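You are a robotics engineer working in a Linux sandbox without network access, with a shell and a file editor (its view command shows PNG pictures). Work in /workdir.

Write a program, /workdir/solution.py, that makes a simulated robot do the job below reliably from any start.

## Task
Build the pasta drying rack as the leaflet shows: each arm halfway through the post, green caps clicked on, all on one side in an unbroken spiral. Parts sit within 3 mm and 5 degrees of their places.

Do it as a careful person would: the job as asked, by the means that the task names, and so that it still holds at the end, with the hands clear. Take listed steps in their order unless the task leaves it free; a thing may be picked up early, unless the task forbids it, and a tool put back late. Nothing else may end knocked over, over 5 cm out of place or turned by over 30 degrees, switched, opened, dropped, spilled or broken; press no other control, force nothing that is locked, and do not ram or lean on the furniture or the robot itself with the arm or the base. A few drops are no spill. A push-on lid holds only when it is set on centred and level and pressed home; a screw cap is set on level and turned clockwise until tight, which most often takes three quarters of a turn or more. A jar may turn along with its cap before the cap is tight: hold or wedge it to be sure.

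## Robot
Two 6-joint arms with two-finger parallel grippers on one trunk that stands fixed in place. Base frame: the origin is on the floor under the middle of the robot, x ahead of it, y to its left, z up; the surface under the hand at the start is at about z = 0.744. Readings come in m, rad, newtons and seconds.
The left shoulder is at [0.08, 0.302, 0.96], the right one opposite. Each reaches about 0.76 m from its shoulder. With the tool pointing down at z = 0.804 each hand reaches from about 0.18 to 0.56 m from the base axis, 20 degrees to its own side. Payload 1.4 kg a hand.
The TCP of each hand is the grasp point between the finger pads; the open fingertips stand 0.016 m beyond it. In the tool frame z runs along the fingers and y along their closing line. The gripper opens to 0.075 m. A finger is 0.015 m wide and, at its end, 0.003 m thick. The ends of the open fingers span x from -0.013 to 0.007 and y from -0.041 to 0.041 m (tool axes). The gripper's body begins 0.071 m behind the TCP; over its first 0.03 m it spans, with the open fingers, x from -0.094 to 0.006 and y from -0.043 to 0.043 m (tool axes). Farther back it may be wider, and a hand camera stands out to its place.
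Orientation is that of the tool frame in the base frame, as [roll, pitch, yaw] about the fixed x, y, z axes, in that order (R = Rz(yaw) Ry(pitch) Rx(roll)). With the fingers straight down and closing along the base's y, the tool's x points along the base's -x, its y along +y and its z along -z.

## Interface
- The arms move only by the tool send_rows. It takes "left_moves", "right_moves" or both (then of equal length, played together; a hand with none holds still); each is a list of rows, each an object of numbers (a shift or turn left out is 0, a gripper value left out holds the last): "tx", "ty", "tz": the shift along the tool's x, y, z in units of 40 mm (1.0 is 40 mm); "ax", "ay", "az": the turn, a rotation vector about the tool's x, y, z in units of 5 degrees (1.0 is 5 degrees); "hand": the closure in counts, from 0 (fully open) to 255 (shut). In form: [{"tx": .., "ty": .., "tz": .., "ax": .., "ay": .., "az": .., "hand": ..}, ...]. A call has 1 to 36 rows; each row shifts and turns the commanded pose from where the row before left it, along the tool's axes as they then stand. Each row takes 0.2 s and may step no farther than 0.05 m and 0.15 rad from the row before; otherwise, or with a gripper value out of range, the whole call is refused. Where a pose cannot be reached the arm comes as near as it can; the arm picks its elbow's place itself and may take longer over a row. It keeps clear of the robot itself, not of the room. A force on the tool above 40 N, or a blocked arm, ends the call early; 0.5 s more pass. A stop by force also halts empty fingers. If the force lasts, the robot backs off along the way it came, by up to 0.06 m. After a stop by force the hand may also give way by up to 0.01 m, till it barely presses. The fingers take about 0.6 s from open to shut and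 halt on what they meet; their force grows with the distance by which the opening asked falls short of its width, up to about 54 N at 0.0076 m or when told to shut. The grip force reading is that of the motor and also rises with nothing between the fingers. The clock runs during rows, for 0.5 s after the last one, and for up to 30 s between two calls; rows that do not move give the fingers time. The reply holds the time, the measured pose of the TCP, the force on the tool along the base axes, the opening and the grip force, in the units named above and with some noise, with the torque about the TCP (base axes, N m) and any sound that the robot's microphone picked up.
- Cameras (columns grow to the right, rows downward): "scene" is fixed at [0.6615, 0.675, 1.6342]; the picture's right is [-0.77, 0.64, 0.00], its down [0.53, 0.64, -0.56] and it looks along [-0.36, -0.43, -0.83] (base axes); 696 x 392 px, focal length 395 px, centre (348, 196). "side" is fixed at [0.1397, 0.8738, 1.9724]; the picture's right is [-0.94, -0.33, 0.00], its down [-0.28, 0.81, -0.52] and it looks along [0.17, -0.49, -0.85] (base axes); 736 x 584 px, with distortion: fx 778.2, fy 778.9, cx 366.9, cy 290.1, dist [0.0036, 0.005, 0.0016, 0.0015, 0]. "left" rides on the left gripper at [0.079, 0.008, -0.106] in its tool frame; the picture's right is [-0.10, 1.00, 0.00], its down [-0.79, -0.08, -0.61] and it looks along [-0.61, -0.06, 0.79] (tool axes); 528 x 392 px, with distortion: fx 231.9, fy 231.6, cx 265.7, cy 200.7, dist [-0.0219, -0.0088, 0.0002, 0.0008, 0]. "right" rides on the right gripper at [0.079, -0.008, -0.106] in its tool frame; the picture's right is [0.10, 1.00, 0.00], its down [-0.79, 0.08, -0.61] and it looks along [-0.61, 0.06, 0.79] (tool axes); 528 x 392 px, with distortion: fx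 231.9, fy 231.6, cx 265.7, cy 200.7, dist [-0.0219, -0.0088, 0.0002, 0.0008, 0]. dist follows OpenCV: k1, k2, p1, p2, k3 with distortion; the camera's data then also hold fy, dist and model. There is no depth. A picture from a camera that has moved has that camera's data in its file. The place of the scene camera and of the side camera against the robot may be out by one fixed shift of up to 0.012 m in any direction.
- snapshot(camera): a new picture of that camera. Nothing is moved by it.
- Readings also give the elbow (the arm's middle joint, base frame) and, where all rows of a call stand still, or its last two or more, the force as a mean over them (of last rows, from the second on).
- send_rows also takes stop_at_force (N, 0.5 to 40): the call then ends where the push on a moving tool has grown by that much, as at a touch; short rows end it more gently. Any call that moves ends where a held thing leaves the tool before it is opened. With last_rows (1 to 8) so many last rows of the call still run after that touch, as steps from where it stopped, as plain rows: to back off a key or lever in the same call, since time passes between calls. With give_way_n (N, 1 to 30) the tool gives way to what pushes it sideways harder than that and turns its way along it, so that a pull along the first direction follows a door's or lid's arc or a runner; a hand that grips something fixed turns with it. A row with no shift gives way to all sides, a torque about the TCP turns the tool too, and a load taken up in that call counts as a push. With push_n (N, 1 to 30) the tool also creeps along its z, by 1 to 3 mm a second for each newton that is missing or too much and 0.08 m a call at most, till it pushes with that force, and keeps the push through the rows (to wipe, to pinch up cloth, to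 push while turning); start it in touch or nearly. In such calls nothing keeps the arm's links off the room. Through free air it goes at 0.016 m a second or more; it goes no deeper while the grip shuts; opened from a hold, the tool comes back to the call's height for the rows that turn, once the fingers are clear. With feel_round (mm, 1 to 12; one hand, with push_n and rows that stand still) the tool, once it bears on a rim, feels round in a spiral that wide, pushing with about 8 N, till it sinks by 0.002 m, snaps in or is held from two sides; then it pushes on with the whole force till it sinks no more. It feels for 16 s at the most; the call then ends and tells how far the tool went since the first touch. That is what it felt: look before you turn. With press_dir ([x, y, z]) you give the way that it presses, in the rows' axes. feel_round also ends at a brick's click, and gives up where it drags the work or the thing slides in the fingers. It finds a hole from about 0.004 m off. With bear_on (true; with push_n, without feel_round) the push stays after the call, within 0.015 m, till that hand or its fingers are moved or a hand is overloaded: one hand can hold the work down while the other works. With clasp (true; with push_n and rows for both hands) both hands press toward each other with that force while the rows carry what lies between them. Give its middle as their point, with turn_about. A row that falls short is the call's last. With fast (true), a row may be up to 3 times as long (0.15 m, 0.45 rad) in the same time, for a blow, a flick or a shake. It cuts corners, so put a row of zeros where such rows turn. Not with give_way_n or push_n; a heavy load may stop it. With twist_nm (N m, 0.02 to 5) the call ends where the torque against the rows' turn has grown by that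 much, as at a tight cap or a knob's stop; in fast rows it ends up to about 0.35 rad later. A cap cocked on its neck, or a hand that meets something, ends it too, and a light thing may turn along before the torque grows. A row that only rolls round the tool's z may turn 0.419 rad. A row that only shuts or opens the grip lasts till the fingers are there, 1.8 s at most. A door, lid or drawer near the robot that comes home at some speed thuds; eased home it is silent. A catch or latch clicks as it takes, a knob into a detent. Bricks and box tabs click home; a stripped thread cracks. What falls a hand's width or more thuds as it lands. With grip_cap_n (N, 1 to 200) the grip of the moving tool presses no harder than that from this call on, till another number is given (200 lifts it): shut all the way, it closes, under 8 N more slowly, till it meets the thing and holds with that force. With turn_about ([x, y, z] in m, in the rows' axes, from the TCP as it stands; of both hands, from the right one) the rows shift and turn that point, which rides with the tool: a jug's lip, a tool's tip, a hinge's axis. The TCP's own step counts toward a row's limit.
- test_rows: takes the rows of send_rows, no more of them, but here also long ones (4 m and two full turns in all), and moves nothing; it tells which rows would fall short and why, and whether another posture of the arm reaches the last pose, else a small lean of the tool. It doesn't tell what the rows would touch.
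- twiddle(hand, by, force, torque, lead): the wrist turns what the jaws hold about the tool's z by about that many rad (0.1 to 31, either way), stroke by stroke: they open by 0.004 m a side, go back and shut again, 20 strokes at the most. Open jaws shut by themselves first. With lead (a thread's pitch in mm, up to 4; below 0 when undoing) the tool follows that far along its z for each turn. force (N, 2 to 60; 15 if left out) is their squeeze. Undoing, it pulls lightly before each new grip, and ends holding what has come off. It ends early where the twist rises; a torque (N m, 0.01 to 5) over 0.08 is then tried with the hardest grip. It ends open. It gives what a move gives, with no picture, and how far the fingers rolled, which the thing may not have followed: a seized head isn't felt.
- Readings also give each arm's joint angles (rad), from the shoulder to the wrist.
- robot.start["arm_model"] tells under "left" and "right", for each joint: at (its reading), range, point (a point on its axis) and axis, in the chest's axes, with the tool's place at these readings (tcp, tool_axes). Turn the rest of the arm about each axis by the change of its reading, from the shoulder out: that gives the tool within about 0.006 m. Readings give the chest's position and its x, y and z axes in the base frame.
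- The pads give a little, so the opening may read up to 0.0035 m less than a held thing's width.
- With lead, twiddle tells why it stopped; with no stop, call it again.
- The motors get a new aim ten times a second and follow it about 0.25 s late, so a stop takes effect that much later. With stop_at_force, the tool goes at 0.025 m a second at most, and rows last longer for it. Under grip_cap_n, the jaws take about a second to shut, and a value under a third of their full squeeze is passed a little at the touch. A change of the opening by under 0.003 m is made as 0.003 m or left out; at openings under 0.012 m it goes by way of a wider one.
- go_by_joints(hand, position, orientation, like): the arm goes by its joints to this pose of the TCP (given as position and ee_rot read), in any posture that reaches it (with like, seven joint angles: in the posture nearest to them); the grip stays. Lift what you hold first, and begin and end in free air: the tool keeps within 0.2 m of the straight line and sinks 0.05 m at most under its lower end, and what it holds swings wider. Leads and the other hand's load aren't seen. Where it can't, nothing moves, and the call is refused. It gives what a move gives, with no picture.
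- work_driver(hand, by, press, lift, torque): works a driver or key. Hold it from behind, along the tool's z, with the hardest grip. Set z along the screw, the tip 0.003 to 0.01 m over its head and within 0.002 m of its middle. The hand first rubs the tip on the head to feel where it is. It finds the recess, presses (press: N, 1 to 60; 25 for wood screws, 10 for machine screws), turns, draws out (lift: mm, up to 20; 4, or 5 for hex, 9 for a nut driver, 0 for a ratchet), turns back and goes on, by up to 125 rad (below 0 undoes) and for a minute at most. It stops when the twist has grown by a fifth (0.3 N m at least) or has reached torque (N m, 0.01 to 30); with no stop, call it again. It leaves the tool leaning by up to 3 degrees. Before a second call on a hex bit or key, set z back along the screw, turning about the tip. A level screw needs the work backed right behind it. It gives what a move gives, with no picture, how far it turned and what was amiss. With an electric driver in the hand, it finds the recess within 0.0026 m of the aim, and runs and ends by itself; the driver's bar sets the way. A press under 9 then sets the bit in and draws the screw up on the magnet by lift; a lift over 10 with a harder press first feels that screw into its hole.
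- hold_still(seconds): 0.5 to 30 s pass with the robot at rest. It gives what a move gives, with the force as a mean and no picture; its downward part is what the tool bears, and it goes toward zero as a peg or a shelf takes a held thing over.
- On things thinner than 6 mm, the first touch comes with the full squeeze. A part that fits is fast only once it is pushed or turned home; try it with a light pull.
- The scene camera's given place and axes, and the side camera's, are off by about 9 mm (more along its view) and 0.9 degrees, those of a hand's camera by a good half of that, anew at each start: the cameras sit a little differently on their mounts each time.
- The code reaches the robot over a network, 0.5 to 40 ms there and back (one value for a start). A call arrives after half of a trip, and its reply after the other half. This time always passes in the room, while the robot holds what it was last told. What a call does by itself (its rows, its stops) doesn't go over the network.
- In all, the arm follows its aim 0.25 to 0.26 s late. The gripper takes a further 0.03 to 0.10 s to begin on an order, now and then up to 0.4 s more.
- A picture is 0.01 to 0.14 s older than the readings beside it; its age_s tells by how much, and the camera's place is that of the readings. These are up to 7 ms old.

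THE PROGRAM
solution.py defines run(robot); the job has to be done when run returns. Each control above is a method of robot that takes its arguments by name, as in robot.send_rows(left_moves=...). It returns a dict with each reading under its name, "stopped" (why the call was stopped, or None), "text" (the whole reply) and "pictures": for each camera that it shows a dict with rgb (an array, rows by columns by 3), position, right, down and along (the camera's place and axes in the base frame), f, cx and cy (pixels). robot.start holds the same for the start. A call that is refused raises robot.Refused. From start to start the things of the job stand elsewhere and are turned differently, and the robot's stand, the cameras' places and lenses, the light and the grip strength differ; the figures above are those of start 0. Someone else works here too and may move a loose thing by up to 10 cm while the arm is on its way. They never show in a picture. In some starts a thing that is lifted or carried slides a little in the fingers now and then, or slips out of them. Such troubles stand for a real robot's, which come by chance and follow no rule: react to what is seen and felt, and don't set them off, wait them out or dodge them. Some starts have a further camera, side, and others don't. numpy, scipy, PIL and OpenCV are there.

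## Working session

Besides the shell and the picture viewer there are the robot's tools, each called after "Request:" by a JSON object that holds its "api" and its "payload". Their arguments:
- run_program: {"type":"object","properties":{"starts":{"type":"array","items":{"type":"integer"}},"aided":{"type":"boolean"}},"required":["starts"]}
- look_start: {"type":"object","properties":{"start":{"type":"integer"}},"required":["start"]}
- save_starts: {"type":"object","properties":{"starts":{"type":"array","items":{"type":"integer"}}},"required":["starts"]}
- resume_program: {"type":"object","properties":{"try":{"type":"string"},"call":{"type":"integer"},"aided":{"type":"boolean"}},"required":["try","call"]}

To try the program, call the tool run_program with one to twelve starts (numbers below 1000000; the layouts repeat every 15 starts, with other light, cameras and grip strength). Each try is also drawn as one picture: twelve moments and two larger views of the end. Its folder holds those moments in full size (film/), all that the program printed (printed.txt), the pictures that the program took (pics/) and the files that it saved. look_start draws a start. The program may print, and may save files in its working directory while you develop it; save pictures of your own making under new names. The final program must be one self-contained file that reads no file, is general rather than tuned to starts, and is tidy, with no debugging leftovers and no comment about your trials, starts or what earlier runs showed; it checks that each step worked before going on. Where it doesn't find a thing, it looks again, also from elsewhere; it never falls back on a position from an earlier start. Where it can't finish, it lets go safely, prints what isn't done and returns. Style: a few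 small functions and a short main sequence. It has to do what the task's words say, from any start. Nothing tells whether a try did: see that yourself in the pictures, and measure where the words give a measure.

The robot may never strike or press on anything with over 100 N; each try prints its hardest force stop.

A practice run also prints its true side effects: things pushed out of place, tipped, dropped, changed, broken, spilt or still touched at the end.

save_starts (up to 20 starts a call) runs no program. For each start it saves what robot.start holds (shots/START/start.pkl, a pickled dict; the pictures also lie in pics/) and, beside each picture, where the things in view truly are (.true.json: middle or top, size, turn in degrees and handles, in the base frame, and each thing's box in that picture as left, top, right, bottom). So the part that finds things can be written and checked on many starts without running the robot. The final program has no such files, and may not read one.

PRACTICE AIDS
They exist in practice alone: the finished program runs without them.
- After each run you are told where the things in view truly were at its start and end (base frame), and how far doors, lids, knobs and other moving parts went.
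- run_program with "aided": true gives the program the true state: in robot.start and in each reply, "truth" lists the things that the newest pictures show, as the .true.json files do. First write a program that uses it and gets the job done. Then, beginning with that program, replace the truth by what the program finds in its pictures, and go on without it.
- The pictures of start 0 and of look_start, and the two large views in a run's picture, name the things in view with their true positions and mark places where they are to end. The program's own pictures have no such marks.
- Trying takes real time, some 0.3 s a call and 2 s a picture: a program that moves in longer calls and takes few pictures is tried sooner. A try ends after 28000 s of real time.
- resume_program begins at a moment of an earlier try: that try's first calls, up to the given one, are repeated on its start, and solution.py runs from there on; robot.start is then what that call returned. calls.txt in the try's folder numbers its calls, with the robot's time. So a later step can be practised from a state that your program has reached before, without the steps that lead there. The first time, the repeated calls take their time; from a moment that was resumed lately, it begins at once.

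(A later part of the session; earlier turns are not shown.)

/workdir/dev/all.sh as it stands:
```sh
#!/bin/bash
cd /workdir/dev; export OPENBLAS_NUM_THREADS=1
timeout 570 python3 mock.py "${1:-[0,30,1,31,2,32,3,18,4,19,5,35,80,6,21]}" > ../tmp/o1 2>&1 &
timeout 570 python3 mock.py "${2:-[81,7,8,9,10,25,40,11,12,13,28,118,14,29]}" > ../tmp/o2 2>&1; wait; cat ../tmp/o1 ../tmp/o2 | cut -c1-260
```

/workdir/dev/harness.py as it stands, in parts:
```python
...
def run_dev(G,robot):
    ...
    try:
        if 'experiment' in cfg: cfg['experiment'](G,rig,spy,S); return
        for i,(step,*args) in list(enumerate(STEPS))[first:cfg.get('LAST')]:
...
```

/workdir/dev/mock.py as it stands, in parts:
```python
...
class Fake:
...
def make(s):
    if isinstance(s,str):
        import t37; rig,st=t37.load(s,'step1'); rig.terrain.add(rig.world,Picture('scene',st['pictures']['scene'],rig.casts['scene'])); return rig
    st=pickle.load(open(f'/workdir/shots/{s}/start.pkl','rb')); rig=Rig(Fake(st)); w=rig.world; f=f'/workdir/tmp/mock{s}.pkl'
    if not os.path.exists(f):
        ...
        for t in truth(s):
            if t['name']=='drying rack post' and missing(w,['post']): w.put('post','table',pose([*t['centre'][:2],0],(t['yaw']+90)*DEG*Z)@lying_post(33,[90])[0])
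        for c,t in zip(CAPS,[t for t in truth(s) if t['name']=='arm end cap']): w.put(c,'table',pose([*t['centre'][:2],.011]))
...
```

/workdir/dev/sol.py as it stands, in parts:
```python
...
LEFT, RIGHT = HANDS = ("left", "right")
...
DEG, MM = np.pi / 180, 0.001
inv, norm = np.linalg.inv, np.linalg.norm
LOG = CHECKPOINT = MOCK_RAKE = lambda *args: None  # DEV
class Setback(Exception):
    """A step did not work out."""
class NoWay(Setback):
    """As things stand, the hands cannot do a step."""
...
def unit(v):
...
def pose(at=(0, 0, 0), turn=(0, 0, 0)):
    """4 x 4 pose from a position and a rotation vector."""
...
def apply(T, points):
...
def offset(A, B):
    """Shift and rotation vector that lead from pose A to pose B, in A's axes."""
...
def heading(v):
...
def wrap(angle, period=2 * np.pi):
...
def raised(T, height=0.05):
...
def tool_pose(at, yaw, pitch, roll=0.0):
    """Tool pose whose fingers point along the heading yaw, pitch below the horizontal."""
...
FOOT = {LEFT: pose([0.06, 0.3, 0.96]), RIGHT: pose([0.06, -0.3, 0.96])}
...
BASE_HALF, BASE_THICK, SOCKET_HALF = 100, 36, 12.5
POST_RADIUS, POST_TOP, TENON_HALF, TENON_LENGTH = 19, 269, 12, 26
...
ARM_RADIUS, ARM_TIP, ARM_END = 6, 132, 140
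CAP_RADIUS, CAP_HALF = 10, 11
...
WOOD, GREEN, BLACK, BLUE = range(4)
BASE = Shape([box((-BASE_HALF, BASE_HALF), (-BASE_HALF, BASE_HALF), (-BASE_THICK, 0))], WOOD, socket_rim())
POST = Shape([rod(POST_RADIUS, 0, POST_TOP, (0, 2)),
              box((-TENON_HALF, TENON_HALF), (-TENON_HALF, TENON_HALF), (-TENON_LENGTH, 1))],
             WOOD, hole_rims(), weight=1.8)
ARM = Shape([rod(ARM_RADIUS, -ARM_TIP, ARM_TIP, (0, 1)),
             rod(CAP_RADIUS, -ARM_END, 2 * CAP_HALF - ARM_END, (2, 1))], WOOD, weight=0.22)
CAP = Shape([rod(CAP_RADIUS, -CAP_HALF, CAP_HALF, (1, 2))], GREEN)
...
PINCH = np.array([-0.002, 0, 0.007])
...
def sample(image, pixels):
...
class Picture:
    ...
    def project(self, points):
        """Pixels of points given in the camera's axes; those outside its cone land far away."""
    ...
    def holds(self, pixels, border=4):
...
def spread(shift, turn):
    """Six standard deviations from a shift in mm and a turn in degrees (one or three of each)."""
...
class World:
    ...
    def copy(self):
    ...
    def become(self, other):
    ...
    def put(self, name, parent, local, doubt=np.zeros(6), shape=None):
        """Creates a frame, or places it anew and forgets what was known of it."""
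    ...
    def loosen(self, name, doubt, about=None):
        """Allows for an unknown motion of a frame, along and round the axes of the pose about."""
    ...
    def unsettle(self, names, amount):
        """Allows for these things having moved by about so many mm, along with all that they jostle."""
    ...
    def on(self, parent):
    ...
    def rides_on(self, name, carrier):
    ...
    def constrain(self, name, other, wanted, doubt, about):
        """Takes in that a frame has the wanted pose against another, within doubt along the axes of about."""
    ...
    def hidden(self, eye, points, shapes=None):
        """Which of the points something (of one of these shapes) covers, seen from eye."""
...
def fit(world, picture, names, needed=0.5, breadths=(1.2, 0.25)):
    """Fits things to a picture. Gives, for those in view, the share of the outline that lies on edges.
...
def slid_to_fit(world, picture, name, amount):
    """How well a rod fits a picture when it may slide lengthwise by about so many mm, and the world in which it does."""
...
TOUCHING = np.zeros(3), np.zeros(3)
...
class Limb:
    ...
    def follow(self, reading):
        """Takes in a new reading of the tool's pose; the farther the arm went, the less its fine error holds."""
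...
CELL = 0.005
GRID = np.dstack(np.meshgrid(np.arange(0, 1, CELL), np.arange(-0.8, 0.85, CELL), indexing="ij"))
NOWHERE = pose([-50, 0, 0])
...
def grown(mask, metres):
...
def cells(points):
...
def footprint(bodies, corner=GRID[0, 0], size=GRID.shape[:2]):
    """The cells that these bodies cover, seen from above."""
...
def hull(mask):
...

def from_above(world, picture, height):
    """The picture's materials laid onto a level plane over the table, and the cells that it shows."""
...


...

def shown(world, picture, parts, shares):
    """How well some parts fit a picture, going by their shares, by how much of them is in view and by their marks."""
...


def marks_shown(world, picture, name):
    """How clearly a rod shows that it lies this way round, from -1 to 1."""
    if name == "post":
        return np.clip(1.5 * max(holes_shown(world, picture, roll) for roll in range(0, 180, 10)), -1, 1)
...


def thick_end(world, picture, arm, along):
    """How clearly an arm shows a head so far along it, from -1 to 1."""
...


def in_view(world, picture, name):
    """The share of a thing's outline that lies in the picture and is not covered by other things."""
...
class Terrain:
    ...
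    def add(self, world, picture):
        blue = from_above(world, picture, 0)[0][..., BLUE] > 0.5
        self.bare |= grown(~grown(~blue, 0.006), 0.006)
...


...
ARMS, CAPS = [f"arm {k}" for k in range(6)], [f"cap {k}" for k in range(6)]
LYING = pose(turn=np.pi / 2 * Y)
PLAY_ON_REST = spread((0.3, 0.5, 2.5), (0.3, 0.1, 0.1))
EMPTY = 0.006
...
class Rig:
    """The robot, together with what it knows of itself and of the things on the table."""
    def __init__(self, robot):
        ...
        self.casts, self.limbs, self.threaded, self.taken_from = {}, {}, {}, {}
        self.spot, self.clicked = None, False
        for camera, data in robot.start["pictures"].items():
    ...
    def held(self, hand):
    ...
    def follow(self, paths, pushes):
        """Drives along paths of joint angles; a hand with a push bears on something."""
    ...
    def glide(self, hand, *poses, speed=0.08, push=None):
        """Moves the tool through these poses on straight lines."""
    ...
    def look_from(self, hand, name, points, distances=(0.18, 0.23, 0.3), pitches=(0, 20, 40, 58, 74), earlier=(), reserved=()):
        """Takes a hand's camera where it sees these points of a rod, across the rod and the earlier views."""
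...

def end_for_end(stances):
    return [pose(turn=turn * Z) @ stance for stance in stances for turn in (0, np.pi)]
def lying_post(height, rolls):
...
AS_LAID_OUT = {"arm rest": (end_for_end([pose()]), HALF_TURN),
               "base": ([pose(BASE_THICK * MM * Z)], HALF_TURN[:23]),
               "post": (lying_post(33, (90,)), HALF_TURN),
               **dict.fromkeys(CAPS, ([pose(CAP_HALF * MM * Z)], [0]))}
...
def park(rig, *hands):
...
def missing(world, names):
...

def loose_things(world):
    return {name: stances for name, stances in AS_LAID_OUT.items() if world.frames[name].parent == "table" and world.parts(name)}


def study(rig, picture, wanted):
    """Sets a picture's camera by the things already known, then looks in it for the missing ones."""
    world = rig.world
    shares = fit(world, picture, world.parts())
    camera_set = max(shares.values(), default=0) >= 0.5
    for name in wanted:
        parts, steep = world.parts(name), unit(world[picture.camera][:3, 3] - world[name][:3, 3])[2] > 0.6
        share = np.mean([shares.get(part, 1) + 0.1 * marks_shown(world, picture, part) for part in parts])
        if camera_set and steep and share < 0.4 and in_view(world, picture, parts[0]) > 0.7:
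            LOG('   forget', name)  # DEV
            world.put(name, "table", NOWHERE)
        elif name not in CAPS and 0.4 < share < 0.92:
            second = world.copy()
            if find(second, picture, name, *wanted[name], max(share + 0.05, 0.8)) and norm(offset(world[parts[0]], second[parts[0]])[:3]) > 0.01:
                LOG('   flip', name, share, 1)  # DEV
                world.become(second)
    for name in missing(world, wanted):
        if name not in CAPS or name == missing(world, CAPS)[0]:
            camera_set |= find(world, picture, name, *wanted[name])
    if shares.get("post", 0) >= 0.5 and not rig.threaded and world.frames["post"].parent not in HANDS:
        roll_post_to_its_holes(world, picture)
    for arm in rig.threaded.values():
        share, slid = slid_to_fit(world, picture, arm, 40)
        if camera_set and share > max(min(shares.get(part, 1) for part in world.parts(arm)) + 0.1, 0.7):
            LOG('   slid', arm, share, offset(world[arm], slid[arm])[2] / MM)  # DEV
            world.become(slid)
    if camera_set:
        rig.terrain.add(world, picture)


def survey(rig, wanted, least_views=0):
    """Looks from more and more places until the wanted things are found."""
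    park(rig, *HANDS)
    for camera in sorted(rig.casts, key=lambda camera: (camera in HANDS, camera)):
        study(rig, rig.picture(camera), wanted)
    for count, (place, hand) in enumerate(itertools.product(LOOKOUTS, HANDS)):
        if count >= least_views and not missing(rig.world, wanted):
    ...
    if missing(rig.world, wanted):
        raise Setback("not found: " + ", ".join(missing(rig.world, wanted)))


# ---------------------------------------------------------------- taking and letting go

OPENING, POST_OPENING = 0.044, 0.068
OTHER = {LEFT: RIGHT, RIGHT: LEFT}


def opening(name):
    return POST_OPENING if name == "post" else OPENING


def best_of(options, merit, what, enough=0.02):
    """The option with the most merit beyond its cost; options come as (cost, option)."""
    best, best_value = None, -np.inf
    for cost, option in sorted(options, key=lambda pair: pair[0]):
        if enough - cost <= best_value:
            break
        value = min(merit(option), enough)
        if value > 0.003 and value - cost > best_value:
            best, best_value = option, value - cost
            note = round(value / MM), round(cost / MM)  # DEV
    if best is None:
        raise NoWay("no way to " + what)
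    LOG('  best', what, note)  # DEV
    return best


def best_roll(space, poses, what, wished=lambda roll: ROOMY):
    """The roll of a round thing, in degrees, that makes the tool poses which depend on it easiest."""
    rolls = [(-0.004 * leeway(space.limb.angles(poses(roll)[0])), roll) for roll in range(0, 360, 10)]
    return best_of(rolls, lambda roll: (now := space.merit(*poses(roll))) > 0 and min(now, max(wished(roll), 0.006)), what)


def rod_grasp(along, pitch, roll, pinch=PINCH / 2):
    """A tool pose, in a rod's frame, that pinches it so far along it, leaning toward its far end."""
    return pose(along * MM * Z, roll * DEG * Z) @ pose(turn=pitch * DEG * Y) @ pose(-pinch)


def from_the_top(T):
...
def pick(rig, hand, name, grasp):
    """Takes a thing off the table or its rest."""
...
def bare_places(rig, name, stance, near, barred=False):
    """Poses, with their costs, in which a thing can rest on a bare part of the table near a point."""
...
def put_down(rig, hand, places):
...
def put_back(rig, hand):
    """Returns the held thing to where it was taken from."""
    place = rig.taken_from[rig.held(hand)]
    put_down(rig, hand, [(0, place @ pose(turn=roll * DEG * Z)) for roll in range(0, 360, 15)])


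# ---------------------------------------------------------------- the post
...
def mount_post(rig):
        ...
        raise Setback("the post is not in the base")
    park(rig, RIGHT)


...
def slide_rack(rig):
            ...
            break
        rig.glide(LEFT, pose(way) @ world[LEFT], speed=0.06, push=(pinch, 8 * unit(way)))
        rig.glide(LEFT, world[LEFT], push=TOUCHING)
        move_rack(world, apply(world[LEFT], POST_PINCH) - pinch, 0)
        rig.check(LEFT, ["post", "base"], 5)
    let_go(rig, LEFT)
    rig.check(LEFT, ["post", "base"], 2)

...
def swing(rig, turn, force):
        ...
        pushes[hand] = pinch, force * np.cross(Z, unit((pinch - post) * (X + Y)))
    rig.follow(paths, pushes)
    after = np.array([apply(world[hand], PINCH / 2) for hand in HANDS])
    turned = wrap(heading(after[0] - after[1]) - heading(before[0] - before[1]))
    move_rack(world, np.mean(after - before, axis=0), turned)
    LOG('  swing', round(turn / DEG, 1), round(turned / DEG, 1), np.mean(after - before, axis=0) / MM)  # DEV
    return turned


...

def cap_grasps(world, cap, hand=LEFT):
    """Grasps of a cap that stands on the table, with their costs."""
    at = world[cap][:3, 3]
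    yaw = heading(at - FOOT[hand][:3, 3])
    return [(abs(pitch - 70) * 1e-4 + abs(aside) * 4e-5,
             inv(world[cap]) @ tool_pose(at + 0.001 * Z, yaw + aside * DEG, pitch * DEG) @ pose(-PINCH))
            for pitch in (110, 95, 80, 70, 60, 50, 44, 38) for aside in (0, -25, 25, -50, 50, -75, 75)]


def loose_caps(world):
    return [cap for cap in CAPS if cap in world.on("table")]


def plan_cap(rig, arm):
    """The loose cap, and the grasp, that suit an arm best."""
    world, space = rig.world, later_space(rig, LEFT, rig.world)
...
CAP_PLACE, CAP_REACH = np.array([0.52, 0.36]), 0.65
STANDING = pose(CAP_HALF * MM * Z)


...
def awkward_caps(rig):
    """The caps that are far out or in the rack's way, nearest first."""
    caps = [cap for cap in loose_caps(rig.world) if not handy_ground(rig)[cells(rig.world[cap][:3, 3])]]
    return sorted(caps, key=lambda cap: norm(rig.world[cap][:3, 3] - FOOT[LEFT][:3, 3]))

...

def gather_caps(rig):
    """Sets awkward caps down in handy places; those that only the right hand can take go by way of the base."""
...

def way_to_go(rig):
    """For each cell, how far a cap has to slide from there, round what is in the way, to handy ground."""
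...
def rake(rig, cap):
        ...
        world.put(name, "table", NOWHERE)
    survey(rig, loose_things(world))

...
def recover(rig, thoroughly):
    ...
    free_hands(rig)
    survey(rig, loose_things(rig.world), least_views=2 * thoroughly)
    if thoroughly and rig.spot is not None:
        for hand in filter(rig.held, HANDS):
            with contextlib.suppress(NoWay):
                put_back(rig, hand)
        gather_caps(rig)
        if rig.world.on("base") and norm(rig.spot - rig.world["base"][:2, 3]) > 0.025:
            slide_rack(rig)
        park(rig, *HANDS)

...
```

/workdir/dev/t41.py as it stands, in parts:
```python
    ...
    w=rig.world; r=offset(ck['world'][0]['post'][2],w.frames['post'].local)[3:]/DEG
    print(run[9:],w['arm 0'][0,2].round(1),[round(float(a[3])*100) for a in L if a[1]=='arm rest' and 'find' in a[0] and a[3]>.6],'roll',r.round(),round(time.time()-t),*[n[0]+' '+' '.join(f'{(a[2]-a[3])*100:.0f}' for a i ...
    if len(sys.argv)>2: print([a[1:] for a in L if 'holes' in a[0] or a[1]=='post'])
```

```bash
cd /workdir && dev/e <<'E'
cut('e','def from_above','def shown(','''def from_above(world, picture, image, height):
    """A map of a picture laid onto the cells at some height over the table, and the cells that show no known thing."""
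    points = np.dstack([GRID, np.full(GRID.shape[:2], world["table"][2, 3] + height)]).reshape(-1, 3)
    eye, pixels = world[picture.camera][:3, 3], picture.project(apply(inv(world[picture.camera]), points))
    seen = picture.holds(pixels) & (unit(eye - points)[:, 2] > 0.5)
    seen[seen] = ~world.hidden(eye, points[seen]) & ~world.hidden(eye, 2 * points[seen] - eye, (POST, ARM, CAP))
    seen = seen.reshape(GRID.shape[:2])
    return (sample(image, pixels.reshape(GRID.shape)).T * seen.T).T, seen


def peaks(scores, turns):
    """The two best places, from a map of scores for each turn."""
    turn, score, spots = np.argmax(scores, axis=0), np.max(scores, axis=0), []
    while score.max() > 0 and len(spots) < 2:
        cell = np.unravel_index(score.argmax(), score.shape)
        spots.append(pose([*GRID[cell], 0], turns[turn[cell]] * Z))
        score[norm(GRID - GRID[cell], axis=2) < 0.04] = 0
    return spots


def mean_under(values, mask):
    return cv2.filter2D(values, -1, mask / mask.sum(), borderType=cv2.BORDER_CONSTANT)


def likely_spots(materials, seen, bodies, turns):
    """The places where the footprint of these bodies shows in its material, with bare table round it."""
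    materials = materials * grown(hull(~grown(materials[..., BLUE] < 0.7, 0.011)), 0.03)[..., None]
    half = int(max(norm(apply(T, shape.points)[:, :2], axis=1).max() for shape, T in bodies) / CELL) + 9
    scores = []
    for turn in turns:
        inner = footprint([(shape, pose(turn=turn * Z) @ T) for shape, T in bodies], -half * CELL, (2 * half + 1,) * 2)
        filled = mean_under(materials[..., bodies[-1][0].material] + np.float32(0.3) * ~seen, inner)
        bare = mean_under(materials[..., BLUE] + np.float32(0.4) * ~seen, grown(inner, 0.036) & ~grown(inner, 0.016))
        scores.append((filled + 0.6 * bare) * (filled > 0.6) * (bare > 0.3))
    return peaks(scores, turns)


# A guess at where a thing is consists of a spot on the table, the thing's stance there and the doubt about the spot.
HALF_TURN = np.arange(0, 180, 4) * DEG
STANDING, ON_ITS_SIDE = pose(CAP_HALF * MM * Z), pose(CAP_RADIUS * MM * Z) @ LYING


def all_round(stance, count):
    return [pose(turn=2 * np.pi * i / count * Z) @ stance for i in range(count)]


def lying(shape, height, roll):
    return all_round(pose(height * MM * Z) @ LYING @ pose(-shape.centre, roll * DEG * Z), 2)


def level_guesses(stances, world, picture, name):
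    """Guesses at a large thing that rests level in one of these stances, with bare table round it."""
    bodies = [(shape, stances[0] @ inv(world[name]) @ T) for shape, T in world.bodies(name).values()]
    low = [(shape, T) for shape, T in bodies if apply(T, shape.centre)[2] < 0.06]
    view = from_above(world, picture, picture.material, np.mean([apply(T, shape.centre)[2] for shape, T in low]))
    return itertools.product(likely_spots(*view, low, HALF_TURN), stances, [spread((12, 12, 0), 4 * Z)])


def cap_guesses(stances, world, picture, name):
    """Guesses at a cap in one of these stances, on the table or on the base."""
    floor = BASE_THICK * MM * footprint([(BASE, world["base"])])
    materials, seen = from_above(world, picture, picture.material, floor + CAP_HALF * MM)
    materials[..., BLUE] += materials[..., WOOD] * grown(footprint(world.bodies("table").values()), 0.02)
    spots = likely_spots(materials, seen, [(world.frames[name].shape, STANDING)], [0])
    return [(raised(spot, floor[cells(spot[:3, 3])]), stance, spread((12, 12, 0), 20 * Z * (stance is not STANDING)))
            for spot in spots for stance in stances]


def rod_guesses(world, picture, name):
    """Guesses at a rod that may lie across other things: streaks of wood that are paler than what is beside them."""
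    shape, paleness = world.frames[name].shape, picture.light[..., 1] * picture.material[..., WOOD]
    radius, rolls = (POST_RADIUS, (0, 90)) if name == "post" else (ARM_RADIUS, (0,))
    index = (GRID - GRID[0, 0])[..., ::-1] / CELL
    for height in radius + np.array([2, 20, 38]):
        view, scores = from_above(world, picture, paleness, height * MM)[0], []
        for turn in HALF_TURN:
            across = np.array([np.cos(turn), -np.sin(turn)]) * (radius + 5) * MM / CELL
            streak = 1 - (np.maximum(sample(view, index + across), sample(view, index - across)) + 0.02) / (view + 0.02)
            line = footprint([(ARM, pose(turn=turn * Z) @ LYING)], -30 * CELL, (61, 61))
            scores.append(mean_under(streak.clip(0, 0.3), line) - 0.04)
        yield from itertools.product(peaks(scores, HALF_TURN), [T for roll in rolls for T in lying(shape, height, roll)],
                                     [spread((20, 6, 7), (0, 3, 3))])


def find(world, picture, name, guesses, needed=0.7):
    """Looks all over a picture for a thing; guesses is the function that tells where it may be."""
    cleared, parts, best = world.copy(), world.parts(name), None
    cleared.put(name, "table", NOWHERE)
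    taken = footprint(body for other, body in cleared.bodies("table").items()
                      if body[0] is world.frames[name].shape and not world.rides_on(other, "post"))
    for spot, stance, doubt in guesses(cleared, picture, name):
        trial = cleared.copy()
        share = try_guess(trial, picture, name, spot, stance, doubt)
        LOG('   find', name, spot[:2, 3], round(share, 2))  # DEV
        if share > needed and taken[footprint(trial.bodies(name).values())].mean() < 0.4:
            best, needed = (trial, spot, doubt), share
    if best is None:
        return False
    (trial, spot, doubt), settled = best, world.copy()
    settled.put(name, "table", trial.frames[name].local)
    settled.loosen(name, doubt * [8, 8, 1, 1, 1, 8], about=settled["table"] @ spot)
    as_seen = settled[picture.camera] @ inv(trial[picture.camera]) @ trial[name]
    settled.constrain(name, picture.camera, as_seen, spread(8, 4), as_seen)
    if max(fit(settled, picture, parts, breadths=(0.5, 0.2)).values(), default=0) <= 0.6:
        return False
    world.become(settled)
    return True


def try_guess(world, picture, name, spot, stance, doubt):
    """Puts a thing where a guess has it and fits it to a picture; tells how well it shows."""
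    world.put(name, "table", spot @ stance)
    world.loosen(name, doubt, about=world["table"] @ spot)
    return shown(world, picture, world.parts(name), fit(world, picture, world.parts(name)))


''')
sub('e','''    """How clearly a rod shows that it lies this way round, from -1 to 1."""
''','''    """How clearly a part shows that it lies this way round, from -1 to 1."""
    if name in CAPS:
        return cap_end_shown(world, picture, name)
''')
sub('e','def thick_end(','''def cap_end_shown(world, picture, cap):
    """How clearly the end of a cap that faces the camera is dark, if it is the mouth, or even, if it is not."""
    to_camera = inv(world[picture.camera]) @ world[cap]
    facing, ring = -unit(to_camera[:3, 3]) @ to_camera[:3, 2], np.array([T[:3, 0] for T in all_round(pose(), 12)])
    pixels = [picture.project(apply(to_camera, (radius * ring + np.sign(facing) * CAP_HALF * Z) * MM)) for radius in (2.5, 8)]
    middle, rim = np.median(sample(picture.light, np.array(pixels))[..., 1], axis=1)
    return facing * np.clip((middle / (rim + 1e-3) - 0.78) / 0.2, -1, 1)


def thick_end(''')
sub('e','from_above(world, picture, 0)[0][..., BLUE]','from_above(world, picture, picture.material, 0)[0][..., BLUE]')
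cut('h','def end_for_end','SIDE = ','''AS_LAID_OUT = {"arm rest": functools.partial(level_guesses, all_round(pose(), 2)),
               "base": functools.partial(level_guesses, all_round(pose(BASE_THICK * MM * Z), 4)),
               "post": functools.partial(level_guesses, lying(POST, 33, 90)),
               **dict.fromkeys(CAPS, functools.partial(cap_guesses, [STANDING]))}
ANYHOW = {**AS_LAID_OUT, **dict.fromkeys(["post", *ARMS], rod_guesses),
          **dict.fromkeys(CAPS, functools.partial(cap_guesses, [STANDING, *all_round(ON_ITS_SIDE, 5)]))}
CAP_STANCES = [STANDING, STANDING @ pose(turn=np.pi * X), *all_round(ON_ITS_SIDE, 18)]
''')
cut('h','def loose_things','def survey','''def loose_things(world):
    return {name: guesses for name, guesses in ANYHOW.items()
            if world.frames[name].parent in ("table", "arm rest") and world.parts(name)}


def review(rig, picture, shares, name, guesses):
    """Forgets a thing that is plainly not where it was, and seeks a better place for one that shows only poorly."""
    world, parts = rig.world, rig.world.parts(name)
    share = np.median([shares.get(part, 1) + 0.1 * marks_shown(world, picture, part) for part in parts])
    if share < 0.4:
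        steep = unit(world[picture.camera][:3, 3] - world[name][:3, 3])[2] > 0.6
        if steep and in_view(world, picture, parts[0]) > 0.7:
            LOG('   forget', name)  # DEV
            world.put(name, "table", NOWHERE)
    elif share < 0.92 and name not in CAPS + world.on("arm rest") + missing(world, [name]):
        second = world.copy()
        if find(second, picture, name, guesses, max(share + 0.05, 0.8)) and not agree(world, second, parts, 0.015):
            LOG('   flip', name, share, 1)  # DEV
            world.become(second)
            rig.found_anew.add(name)


def agree(world, other, parts, tolerance):
    """Whether two estimates have the middle lines of these parts in the same places."""
    return all(norm(apply(world[part] - other[part], end * Z)) < tolerance for part in parts for end in (-0.1, 0.1))


def study(rig, picture, wanted):
    """Sets a picture's camera by the things already known, then looks in it for the missing ones."""
    world = rig.world
    shares = fit(world, picture, world.parts())
    camera_set = max(shares.values(), default=0) >= 0.5
    for name in wanted if camera_set else ():
        review(rig, picture, shares, name, wanted[name])
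    for name in missing(world, wanted):
        if name not in world.on("arm rest") + missing(world, CAPS)[1:] and find(world, picture, name, wanted[name]):
            rig.found_anew.add(name)
            camera_set = True
    if shares.get("post", 0) >= 0.5 and not rig.threaded and world.frames["post"].parent not in HANDS:
        roll_post_to_its_holes(world, picture)
    for arm in rig.threaded.values():
        share, slid = slid_to_fit(world, picture, arm, 40)
        if camera_set and share > max(min(shares.get(part, 1) for part in world.parts(arm)) + 0.1, 0.7):
            LOG('   slid', arm, share, offset(world[arm], slid[arm])[2] / MM)  # DEV
            world.become(slid)
    if camera_set:
        rig.terrain.add(world, picture)


''')
sub('h','''        raise Setback("not found: " + ", ".join(missing(rig.world, wanted)))
''','''        raise Setback("not found: " + ", ".join(missing(rig.world, wanted)))


def close_views(rig, name, points, distances):
    """Pictures of a thing from up to three sides, taken by the nearer hand as far as it can."""
    eyes = []
    for hand in sorted(HANDS, key=lambda hand: norm(rig.world[name][:3, 3] - FOOT[hand][:3, 3])):
        with contextlib.suppress(NoWay):
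            while len(eyes) < 3:
                eyes.append(rig.look_from(hand, name, points, distances, pitches=(42, 58, 74), earlier=eyes))
                yield rig.picture(hand)
        park(rig, hand)


def examine_cap(rig, cap):
    """Finds out whether a cap stands, is upside down or lies, and which way."""
    world, doubt, scores = rig.world, spread((6, 6, 1.5), 7 * Z), np.zeros(len(CAP_STANCES))
    spot = pose(world.frames[cap].local[:3, 3] - CAP_HALF * MM * Z)
    for picture in close_views(rig, cap, [0 * Z], (0.17, 0.21, 0.26)):
        fit(world, picture, [name for name in world.parts() if name not in rig.found_anew])
        scores += [try_guess(world.copy(), picture, cap, spot, stance, doubt) for stance in CAP_STANCES]
        try_guess(world, picture, cap, spot, CAP_STANCES[scores.argmax()], doubt)
        LOG('   stance', cap, scores.argmax(), np.int32(scores * 100))  # DEV


def examine_rod(rig, name):
    shape = rig.world.frames[name].shape
    for picture in close_views(rig, name, [shape.centre + end * Z for end in (-0.12, 0.12)], (0.24, 0.3)):
        rig.world.loosen(name, spread(3, 1))
        study(rig, picture, {name: rod_guesses})


def look_again(rig, least_views=0):
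    """Finds whatever has fallen or been moved, and looks closely at how it lies."""
    world = rig.world
    world.unsettle(set(world.parts("table")) - set(missing(world, world.parts())), 2)
    survey(rig, loose_things(world), least_views)
    for name in sorted(rig.found_anew):
        if name != "base" and name in world.on("table"):
            park(rig, *HANDS)
            (examine_cap if name in CAPS else examine_rod)(rig, name)
        rig.found_anew.remove(name)
        if missing(world, [name]):
            raise Setback("not found: " + name)
''')
sub('g','self.spot, self.clicked = None, False','self.spot, self.clicked, self.found_anew = None, False, set()')
sub('m','''    park(rig, RIGHT)
    rig.spot = work_spot(rig)''','''    park(rig, RIGHT)
    rig.spot, rig.found_anew = work_spot(rig), set()''')
sub('m','''    survey(rig, loose_things(rig.world), least_views=2 * thoroughly)
    if thoroughly and rig.spot is not None:
        for hand in filter(rig.held, HANDS):
            with contextlib.suppress(NoWay):
                put_back(rig, hand)
        gather_caps(rig)
        if rig.world.on("base") and norm(rig.spot - rig.world["base"][:2, 3]) > 0.025:
            slide_rack(rig)
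        park(rig, *HANDS)''','''    if rig.spot is None:
        return
    for hand in filter(rig.held, HANDS if thoroughly else ()):
        with contextlib.suppress(NoWay):
            put_back(rig, hand)
    look_again(rig, least_views=2 * thoroughly)
    gather_caps(rig)
    if thoroughly and rig.world.on("base") and not rig.held(LEFT) and norm(rig.spot - rig.world["base"][:2, 3]) > 0.025:
        slide_rack(rig)
    park(rig, *HANDS)''')
sub('i','''    place = rig.taken_from[rig.held(hand)]
''','''    place = rig.taken_from[rig.held(hand)]
    park(rig, OTHER[hand])
    rig.found_anew.add(rig.held(hand))
''')
cut('l','def cap_grasps','def loose_caps','''def cap_grasps(world, cap, hand=LEFT):
    """Grasps of a loose cap, with their costs; one that is upside down is taken so that it can be tipped over."""
    at, axis = world[cap][:3, 3], world[cap][:3, 2]
    yaw = heading(at - FOOT[hand][:3, 3])
    asides, pitches, lift = (0, -25, 25, -50, 50, -75, 75), (110, 95, 80, 70, 60, 50, 44, 38), 0.001
    if axis[2] < -0.7:
        pitches = 128, 120, 56, 50, 44, 38
    elif axis[2] < 0.7:
        asides, pitches, lift = [wrap(heading(end * axis) - yaw) / DEG for end in (1, -1)], range(40, 131, 10), 0.002
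    return [(abs(pitch - 70) * 1e-4 + abs(aside) * 4e-5,
             inv(world[cap]) @ tool_pose(at + lift * Z, yaw + aside * DEG, pitch * DEG) @ pose(-PINCH))
            for pitch in pitches for aside in asides]


''')
sub('l','STANDING = pose(CAP_HALF * MM * Z)\n','')
sub('l','''    """The caps that are far out or in the rack's way, nearest first."""
    caps = [cap for cap in loose_caps(rig.world) if not handy_ground(rig)[cells(rig.world[cap][:3, 3])]]
    return sorted(caps, key=lambda cap: norm(rig.world[cap][:3, 3] - FOOT[LEFT][:3, 3]))''','''    """The caps that are upside down, far out or in the rack's way, nearest first."""
    world, handy = rig.world, handy_ground(rig)
    caps = [cap for cap in loose_caps(world) if world[cap][2, 2] < -0.7 or not handy[cells(world[cap][:3, 3])]]
    return sorted(caps, key=lambda cap: norm(world[cap][:3, 3] - FOOT[LEFT][:3, 3]))''')
cut('l','def gather_caps','def way_to_go','''def cap_places(rig, hand, tilt):
    """Handy places for the held cap, tilted by so many degrees; the right hand leaves it on the base for the left."""
    world, cap = rig.world, rig.held(hand)
    height = CAP_HALF * abs(np.cos(tilt * DEG)) + CAP_RADIUS * abs(np.sin(tilt * DEG))
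    fingers_level = pose(turn=(np.pi / 2 - heading((inv(world[cap]) @ world[hand])[:3, 1])) * Z)
    stance = pose(height * MM * Z, tilt * DEG * Y) @ fingers_level
    if hand == LEFT:
        return bare_places(rig, cap, stance, CAP_PLACE, racks_ground(rig))
    side = max((X, Y, -X, -Y), key=lambda side: side @ world["base"][1, :3])
    return [(0, world["base"] @ pose(0.065 * side) @ T) for T in all_round(stance, 24)]


def set_cap_down(rig, hand):
    """Stands the held cap in a handy place or, if the grasp does not allow that, lays it there."""
    cap = rig.held(hand)
    for tilt in (0, 90, -90, 115, -115):
        with contextlib.suppress(NoWay):
            put_down(rig, hand, cap_places(rig, hand, tilt))
            break
    else:
        raise NoWay("no way to put down " + cap)
    if tilt:
        rig.world.put(cap, "table", NOWHERE)
        look_again(rig)


def gather_caps(rig):
    """Sets awkward caps down in handy places; those that only the right hand can take go by way of the base."""
    world = rig.world
    for cap in [*world.on(LEFT), *world.on(RIGHT), *awkward_caps(rig)]:
        for hand in (LEFT, RIGHT, LEFT):
            if cap in awkward_caps(rig) and not rig.held(hand) and (grasp := moving_grasp(rig, hand, cap)) is not None:
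                pick(rig, hand, cap, grasp)
            if rig.held(hand) in CAPS:
                set_cap_down(rig, hand)


''')
sub('l','''    survey(rig, loose_things(world))''','''    survey(rig, {name: AS_LAID_OUT[name] for name in loose_caps(world)})
    rig.found_anew -= set(CAPS)''')
sub('j','''        rig.glide(LEFT, pose(way) @ world[LEFT], speed=0.06, push=(pinch, 8 * unit(way)))
        rig.glide(LEFT, world[LEFT], push=TOUCHING)
        move_rack(world, apply(world[LEFT], POST_PINCH) - pinch, 0)
''','''        try:
            rig.glide(LEFT, pose(way) @ world[LEFT], speed=0.06, push=(pinch, 8 * unit(way)))
            rig.glide(LEFT, world[LEFT], push=TOUCHING)
        finally:
            move_rack(world, apply(world[LEFT], POST_PINCH) - pinch, 0)
''')
sub('k','''    rig.follow(paths, pushes)
    after = np.array([apply(world[hand], PINCH / 2) for hand in HANDS])
    turned = wrap(heading(after[0] - after[1]) - heading(before[0] - before[1]))
    move_rack(world, np.mean(after - before, axis=0), turned)
''','''    try:
        rig.follow(paths, pushes)
    finally:
        after = np.array([apply(world[hand], PINCH / 2) for hand in HANDS])
        turned = wrap(heading(after[0] - after[1]) - heading(before[0] - before[1]))
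        move_rack(world, np.mean(after - before, axis=0), turned)
''')
E
cd dev; export OPENBLAS_NUM_THREADS=1; sed -i "s/'roll',r.round()/'roll',r.round(),missing(w,AS_LAID_OUT),round(1e3*max(min(norm(w.frames[c].local[:3,3]-ck['world'][0][k][2][:3,3]) for c in CAPS) for k in CAPS))/" t41.py; (timeout 550 python3 t41.py '022_*' > ../tmp/o1 2>&1 & timeout 550 python3 t41.py '02[34]_*' > ../tmp/o2 2>&1; wait); cat ../tmp/o1 ../tmp/o2 | sed 's/\[[0-9, ]*\] roll//' | tr -s ' ' | tr '\n' ';'
```

```text
Traceback (most recent call last):; File "/workdir/dev/t41.py", line 2, in <module>; from t26 import *; File "/workdir/dev/t26.py", line 1, in <module>; from t17 import *; File "/workdir/dev/t17.py", line 1, in <module>; from mock import *; File "/workdir/dev/mock.py", line 2, in <module>; from cal import *; File "/workdir/dev/cal.py", line 3, in <module>; import sol; File "/workdir/dev/sol.py", line 842, in <module>; STANDING, ON_ITS_SIDE = pose(CAP_HALF * MM * Z), pose(CAP_RADIUS * MM * Z) @ LYING; ^^^^^;NameError: name 'LYING' is not defined;Traceback (most recent call last):; File "/workdir/dev/t41.py", line 2, in <module>; from t26 import *; File "/workdir/dev/t26.py", line 1, in <module>; from t17 import *; File "/workdir/dev/t17.py", line 1, in <module>; from mock import *; File "/workdir/dev/mock.py", line 2, in <module>; from cal import *; File "/workdir/dev/cal.py", line 3, in <module>; import sol; File "/workdir/dev/sol.py", line 842, in <module>; STANDING, ON_ITS_SIDE = pose(CAP_HALF * MM * Z), pose(CAP_RADIUS * MM * Z) @ LYING; ^^^^^;NameError: name 'LYING' is not defined;
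```

```bash
cd /workdir && dev/e <<'E'
sub('g','LYING = pose(turn=np.pi / 2 * Y)\n','')
sub('e','HALF_TURN = np.arange(0, 180, 4) * DEG\n','HALF_TURN, LYING = np.arange(0, 180, 4) * DEG, pose(turn=np.pi / 2 * Y)\n')
sub('/workdir/dev/mock.py','lying_post(33,[90])','lying(POST,33,90)')
sub('/workdir/dev/mock.py',"    return rig\ndef check","    rig.found_anew=set(); return rig\ndef check")
E
cd dev; cat > t41.sh <<'E'
export OPENBLAS_NUM_THREADS=1; cd /workdir/dev; (timeout 570 python3 t41.py "${1:-02[24]_*}" > ../tmp/o1 2>&1 & timeout 570 python3 t41.py "${2:-023_*}" > ../tmp/o2 2>&1; wait); cat ../tmp/o1 ../tmp/o2 | sed 's/\[[0-9, ]*\] roll//; s/\[[- 0.]*\]//g; s/p *a *$//' | tr -s ' ' | tr '\n' ';'
E
bash t41.sh
```

```text
16 1.0 2 11 ;18 1.0 1 10 ;21 0.9 2 12 ;27 1.0 1 14 ;28 0.9 2 13 ;34 1.0 1 12 ;55 1.0 1 13 ;58 1.0 1 10 ;80 1.0 1 13 p -35 a ;81 0.9 2 12 ;0 1.0 0 10 ;1 1.0 [ 0. -180. -0.] 1 11 ;10 1.0 [-0. -0. -1.] 2 10 ;12 1.0 0 11 ;15 1.0 [ -0. 180. 0.] 1 10 ;2 1.0 0 12 ;3 1.0 [ -0. 180. 0.] 0 12 ;7 1.0 0 10 ;10014 1.0 0 10 ;1003 0.9 0 11 ;20006 1.0 0 10 ;2010 1.0 181 13 ;3001 1.0 0 11 ;30014 0.9 0 10 ;4007 1.0 0 10 ;5013 1.0 0 13 ;6004 1.0 [ 0. -0. 90.] 0 11 ;7010 1.0 1 11 ;8016 0.9 1 10 ;9008 1.0 0 9 ;
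```

```bash
cd /workdir/dev; cat > t43.py <<'E'
from t26 import *
sol.TRACE=lambda *a:0
d=glob.glob('../runs/'+sys.argv[1])[0]; st=pickle.load(open(d+'/start.pkl','rb')); f=open(d+'/shots.pkl','rb'); ck=pickle.load(open(glob.glob(d+'/ck_*step1.pkl')[0],'rb'))
rig=Rig(Fake(st)); L=[]; sol.LOG=lambda *a:L.append(a); w=rig.world
print([t['centre'][:2] for t in st['truth'] if 'cap' in t['name']])
while True:
    e=pickle.load(f)
    if e['n']>ck['n']: break
    L.clear(); rig.robot.snapshot=lambda camera:dict(pictures={camera:e['pic']}); p=rig.picture(e['cam']); study(rig,p,AS_LAID_OUT)
    print(e['n'],e['cam'],[(a[1][-1],*(a[2]*1e3).astype(int).tolist(),float(a[3])) if len(a)>2 else a for a in L if 'cap' in str(a[1])],{k[-1]:round(v*100) for k,v in fit(w.copy(),p,w.parts()).items() if k in CAPS})
print([(w[c][:3,3]*1e3).round().tolist() for c in CAPS])
E
python3 t43.py 023_start2010
```

```text
[[0.405, 0.265], [0.309, 0.394], [0.519, 0.379], [0.423, 0.31], [0.479, 0.263], [0.555, 0.103]]
5 scene [('0', 315, 385, 1.02), ('0', 490, 250, 1.04), ('1', 315, 385, 1.02), ('1', 530, 370, 1.01), ('2', 530, 370, 1.02), ('2', 430, 305, 1.0), ('3', 430, 305, 1.01), ('3', 415, 250, 1.06), ('4', 430, 305, 1.0)] {'0': 100, '1': 100, '2': 100, '3': 100, '4': 100}
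6 side [('5', 310, 405, 1.09), ('5', 420, 325, 1.07)] {'0': 0, '1': 45, '2': 45, '3': 0, '4': 45, '5': 45}
7 left [] {'0': 100, '1': 100, '2': 100, '3': 100, '4': 100, '5': 100}
8 right [] {}
10 left [] {'0': 100, '2': 100, '3': 100, '4': 100}
12 right [] {}
14 left [] {}
16 right [] {'0': 100, '2': 100, '3': 85, '4': 100}
18 left [] {}
20 right [] {}
[[484.0, 270.0, 740.0], [311.0, 400.0, 740.0], [524.0, 387.0, 740.0], [409.0, 270.0, 740.0], [427.0, 317.0, 740.0], [311.0, 400.0, 740.0]]
```

```bash
cd /workdir && dev/e <<'E'
sub('h','''    for name in missing(world, wanted):
        if name not in world.on''','''    for cap, double in itertools.combinations(CAPS, 2):
        if double in wanted and agree(world[cap], world[double], 0):
            world.put(double, "table", NOWHERE)
    for name in missing(world, wanted):
        if name not in world.on''')
cut('h','def agree(','def study','''def agree(A, B, length):
    """Whether two poses have the same z axis, so far to either side."""
    return all(norm(apply(A - B, end * length * Z)) < 0.015 for end in (-1, 1))


''')
sub('h','not agree(world, second, parts, 0.015)','not agree(world[parts[-1]], second[parts[-1]], 0.1)')
E
cd dev; python3 t43.py 023_start2010 | tail -9 | cut -c1-200
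cat > cfg.py <<'E'
import numpy as np
LAST=11
def setup(G,rig,spy,S):
    globals().update({k:v for k,v in G.items() if k[:2]!='__'})
    rng=np.random.default_rng(S); send0=Rig.send; pick0=G['pick']; plan={}; left={'post':S%2,'arm':2,'cap':3}
    def send(self,rows):
        for h in list(plan):
            n=self.held(h)
            if n and h in rows and len(rows[h])>3:
                plan[h]-=1
                if plan[h]==0:
                    del plan[h]; r=rows[h]; i=min(int(rng.uniform(.3,1)*len(r)),14); r[:]=(r+[{}]*3)[:i+3]
                    for k in range(i,len(r)): r[k]=dict(r[k],hand=255*(1-(self.limbs[h].width+.008)/.075))
                    r+=[{'hand':255}]*3; print('DROP',n,'at',i)
        send0(self,rows)
    def pick(rig,hand,name,grasp):
        k=name.split()[0]
        if left[k] and rng.random()<.7: left[k]-=1; plan[hand]=1 if rng.random()<.5 else 2
        pick0(rig,hand,name,grasp)
    Rig.send=send; G['pick']=pick
E
cp cfg.py cfg_drop.py; sed -i "s/        if 'experiment' in cfg:/        if 'setup' in cfg: cfg['setup'](G,rig,spy,S)\n        if 'experiment' in cfg:/" harness.py; ./all.sh "[28]" "[0,25]"
```

```text
7 left [('5', 570, 95, 1.05)] {'0': 100, '1': 100, '2': 100, '3': 100, '4': 100, '5': 100}
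8 right [] {'5': 0}
10 left [] {'0': 100, '2': 100, '3': 100, '4': 100, '5': 100}
12 right [] {'5': 100}
14 left [] {'5': 100}
16 right [] {'0': 100, '2': 100, '3': 85, '4': 100, '5': 100}
18 left [] {'5': 100}
20 right [] {}
[[484.0, 270.0, 740.0], [311.0, 400.0, 740.0], [524.0, 387.0, 740.0], [409.0, 270.0, 740.0], [427.0, 317.0, 740.0], [562.0, 107.0, 740.0]]
28 OK t 1182 n 539 cpu 109 [470  40  21 214] [(0, 113)] [-66, 40, -130, -83, 40] rake 5 over [15, 16, 12, 12, 16, 12, 16, 12, 14, 12, 16, 12] moved 2 low []
0 OK t 857 n 421 cpu 60 [440 125  13 240] [(0, 88)] [-41, 40, 8, -122, -47, -9, -9, 40] rake 0 over [] moved 1 low [('take an arm', 6), ('thread arm 5', 6)]
25 OK t 931 n 457 cpu 52 [515  -9  41 195] [(0, 104)] [-57, 40, -130, -83, 40] rake 0 over [15] moved 5 low []
```

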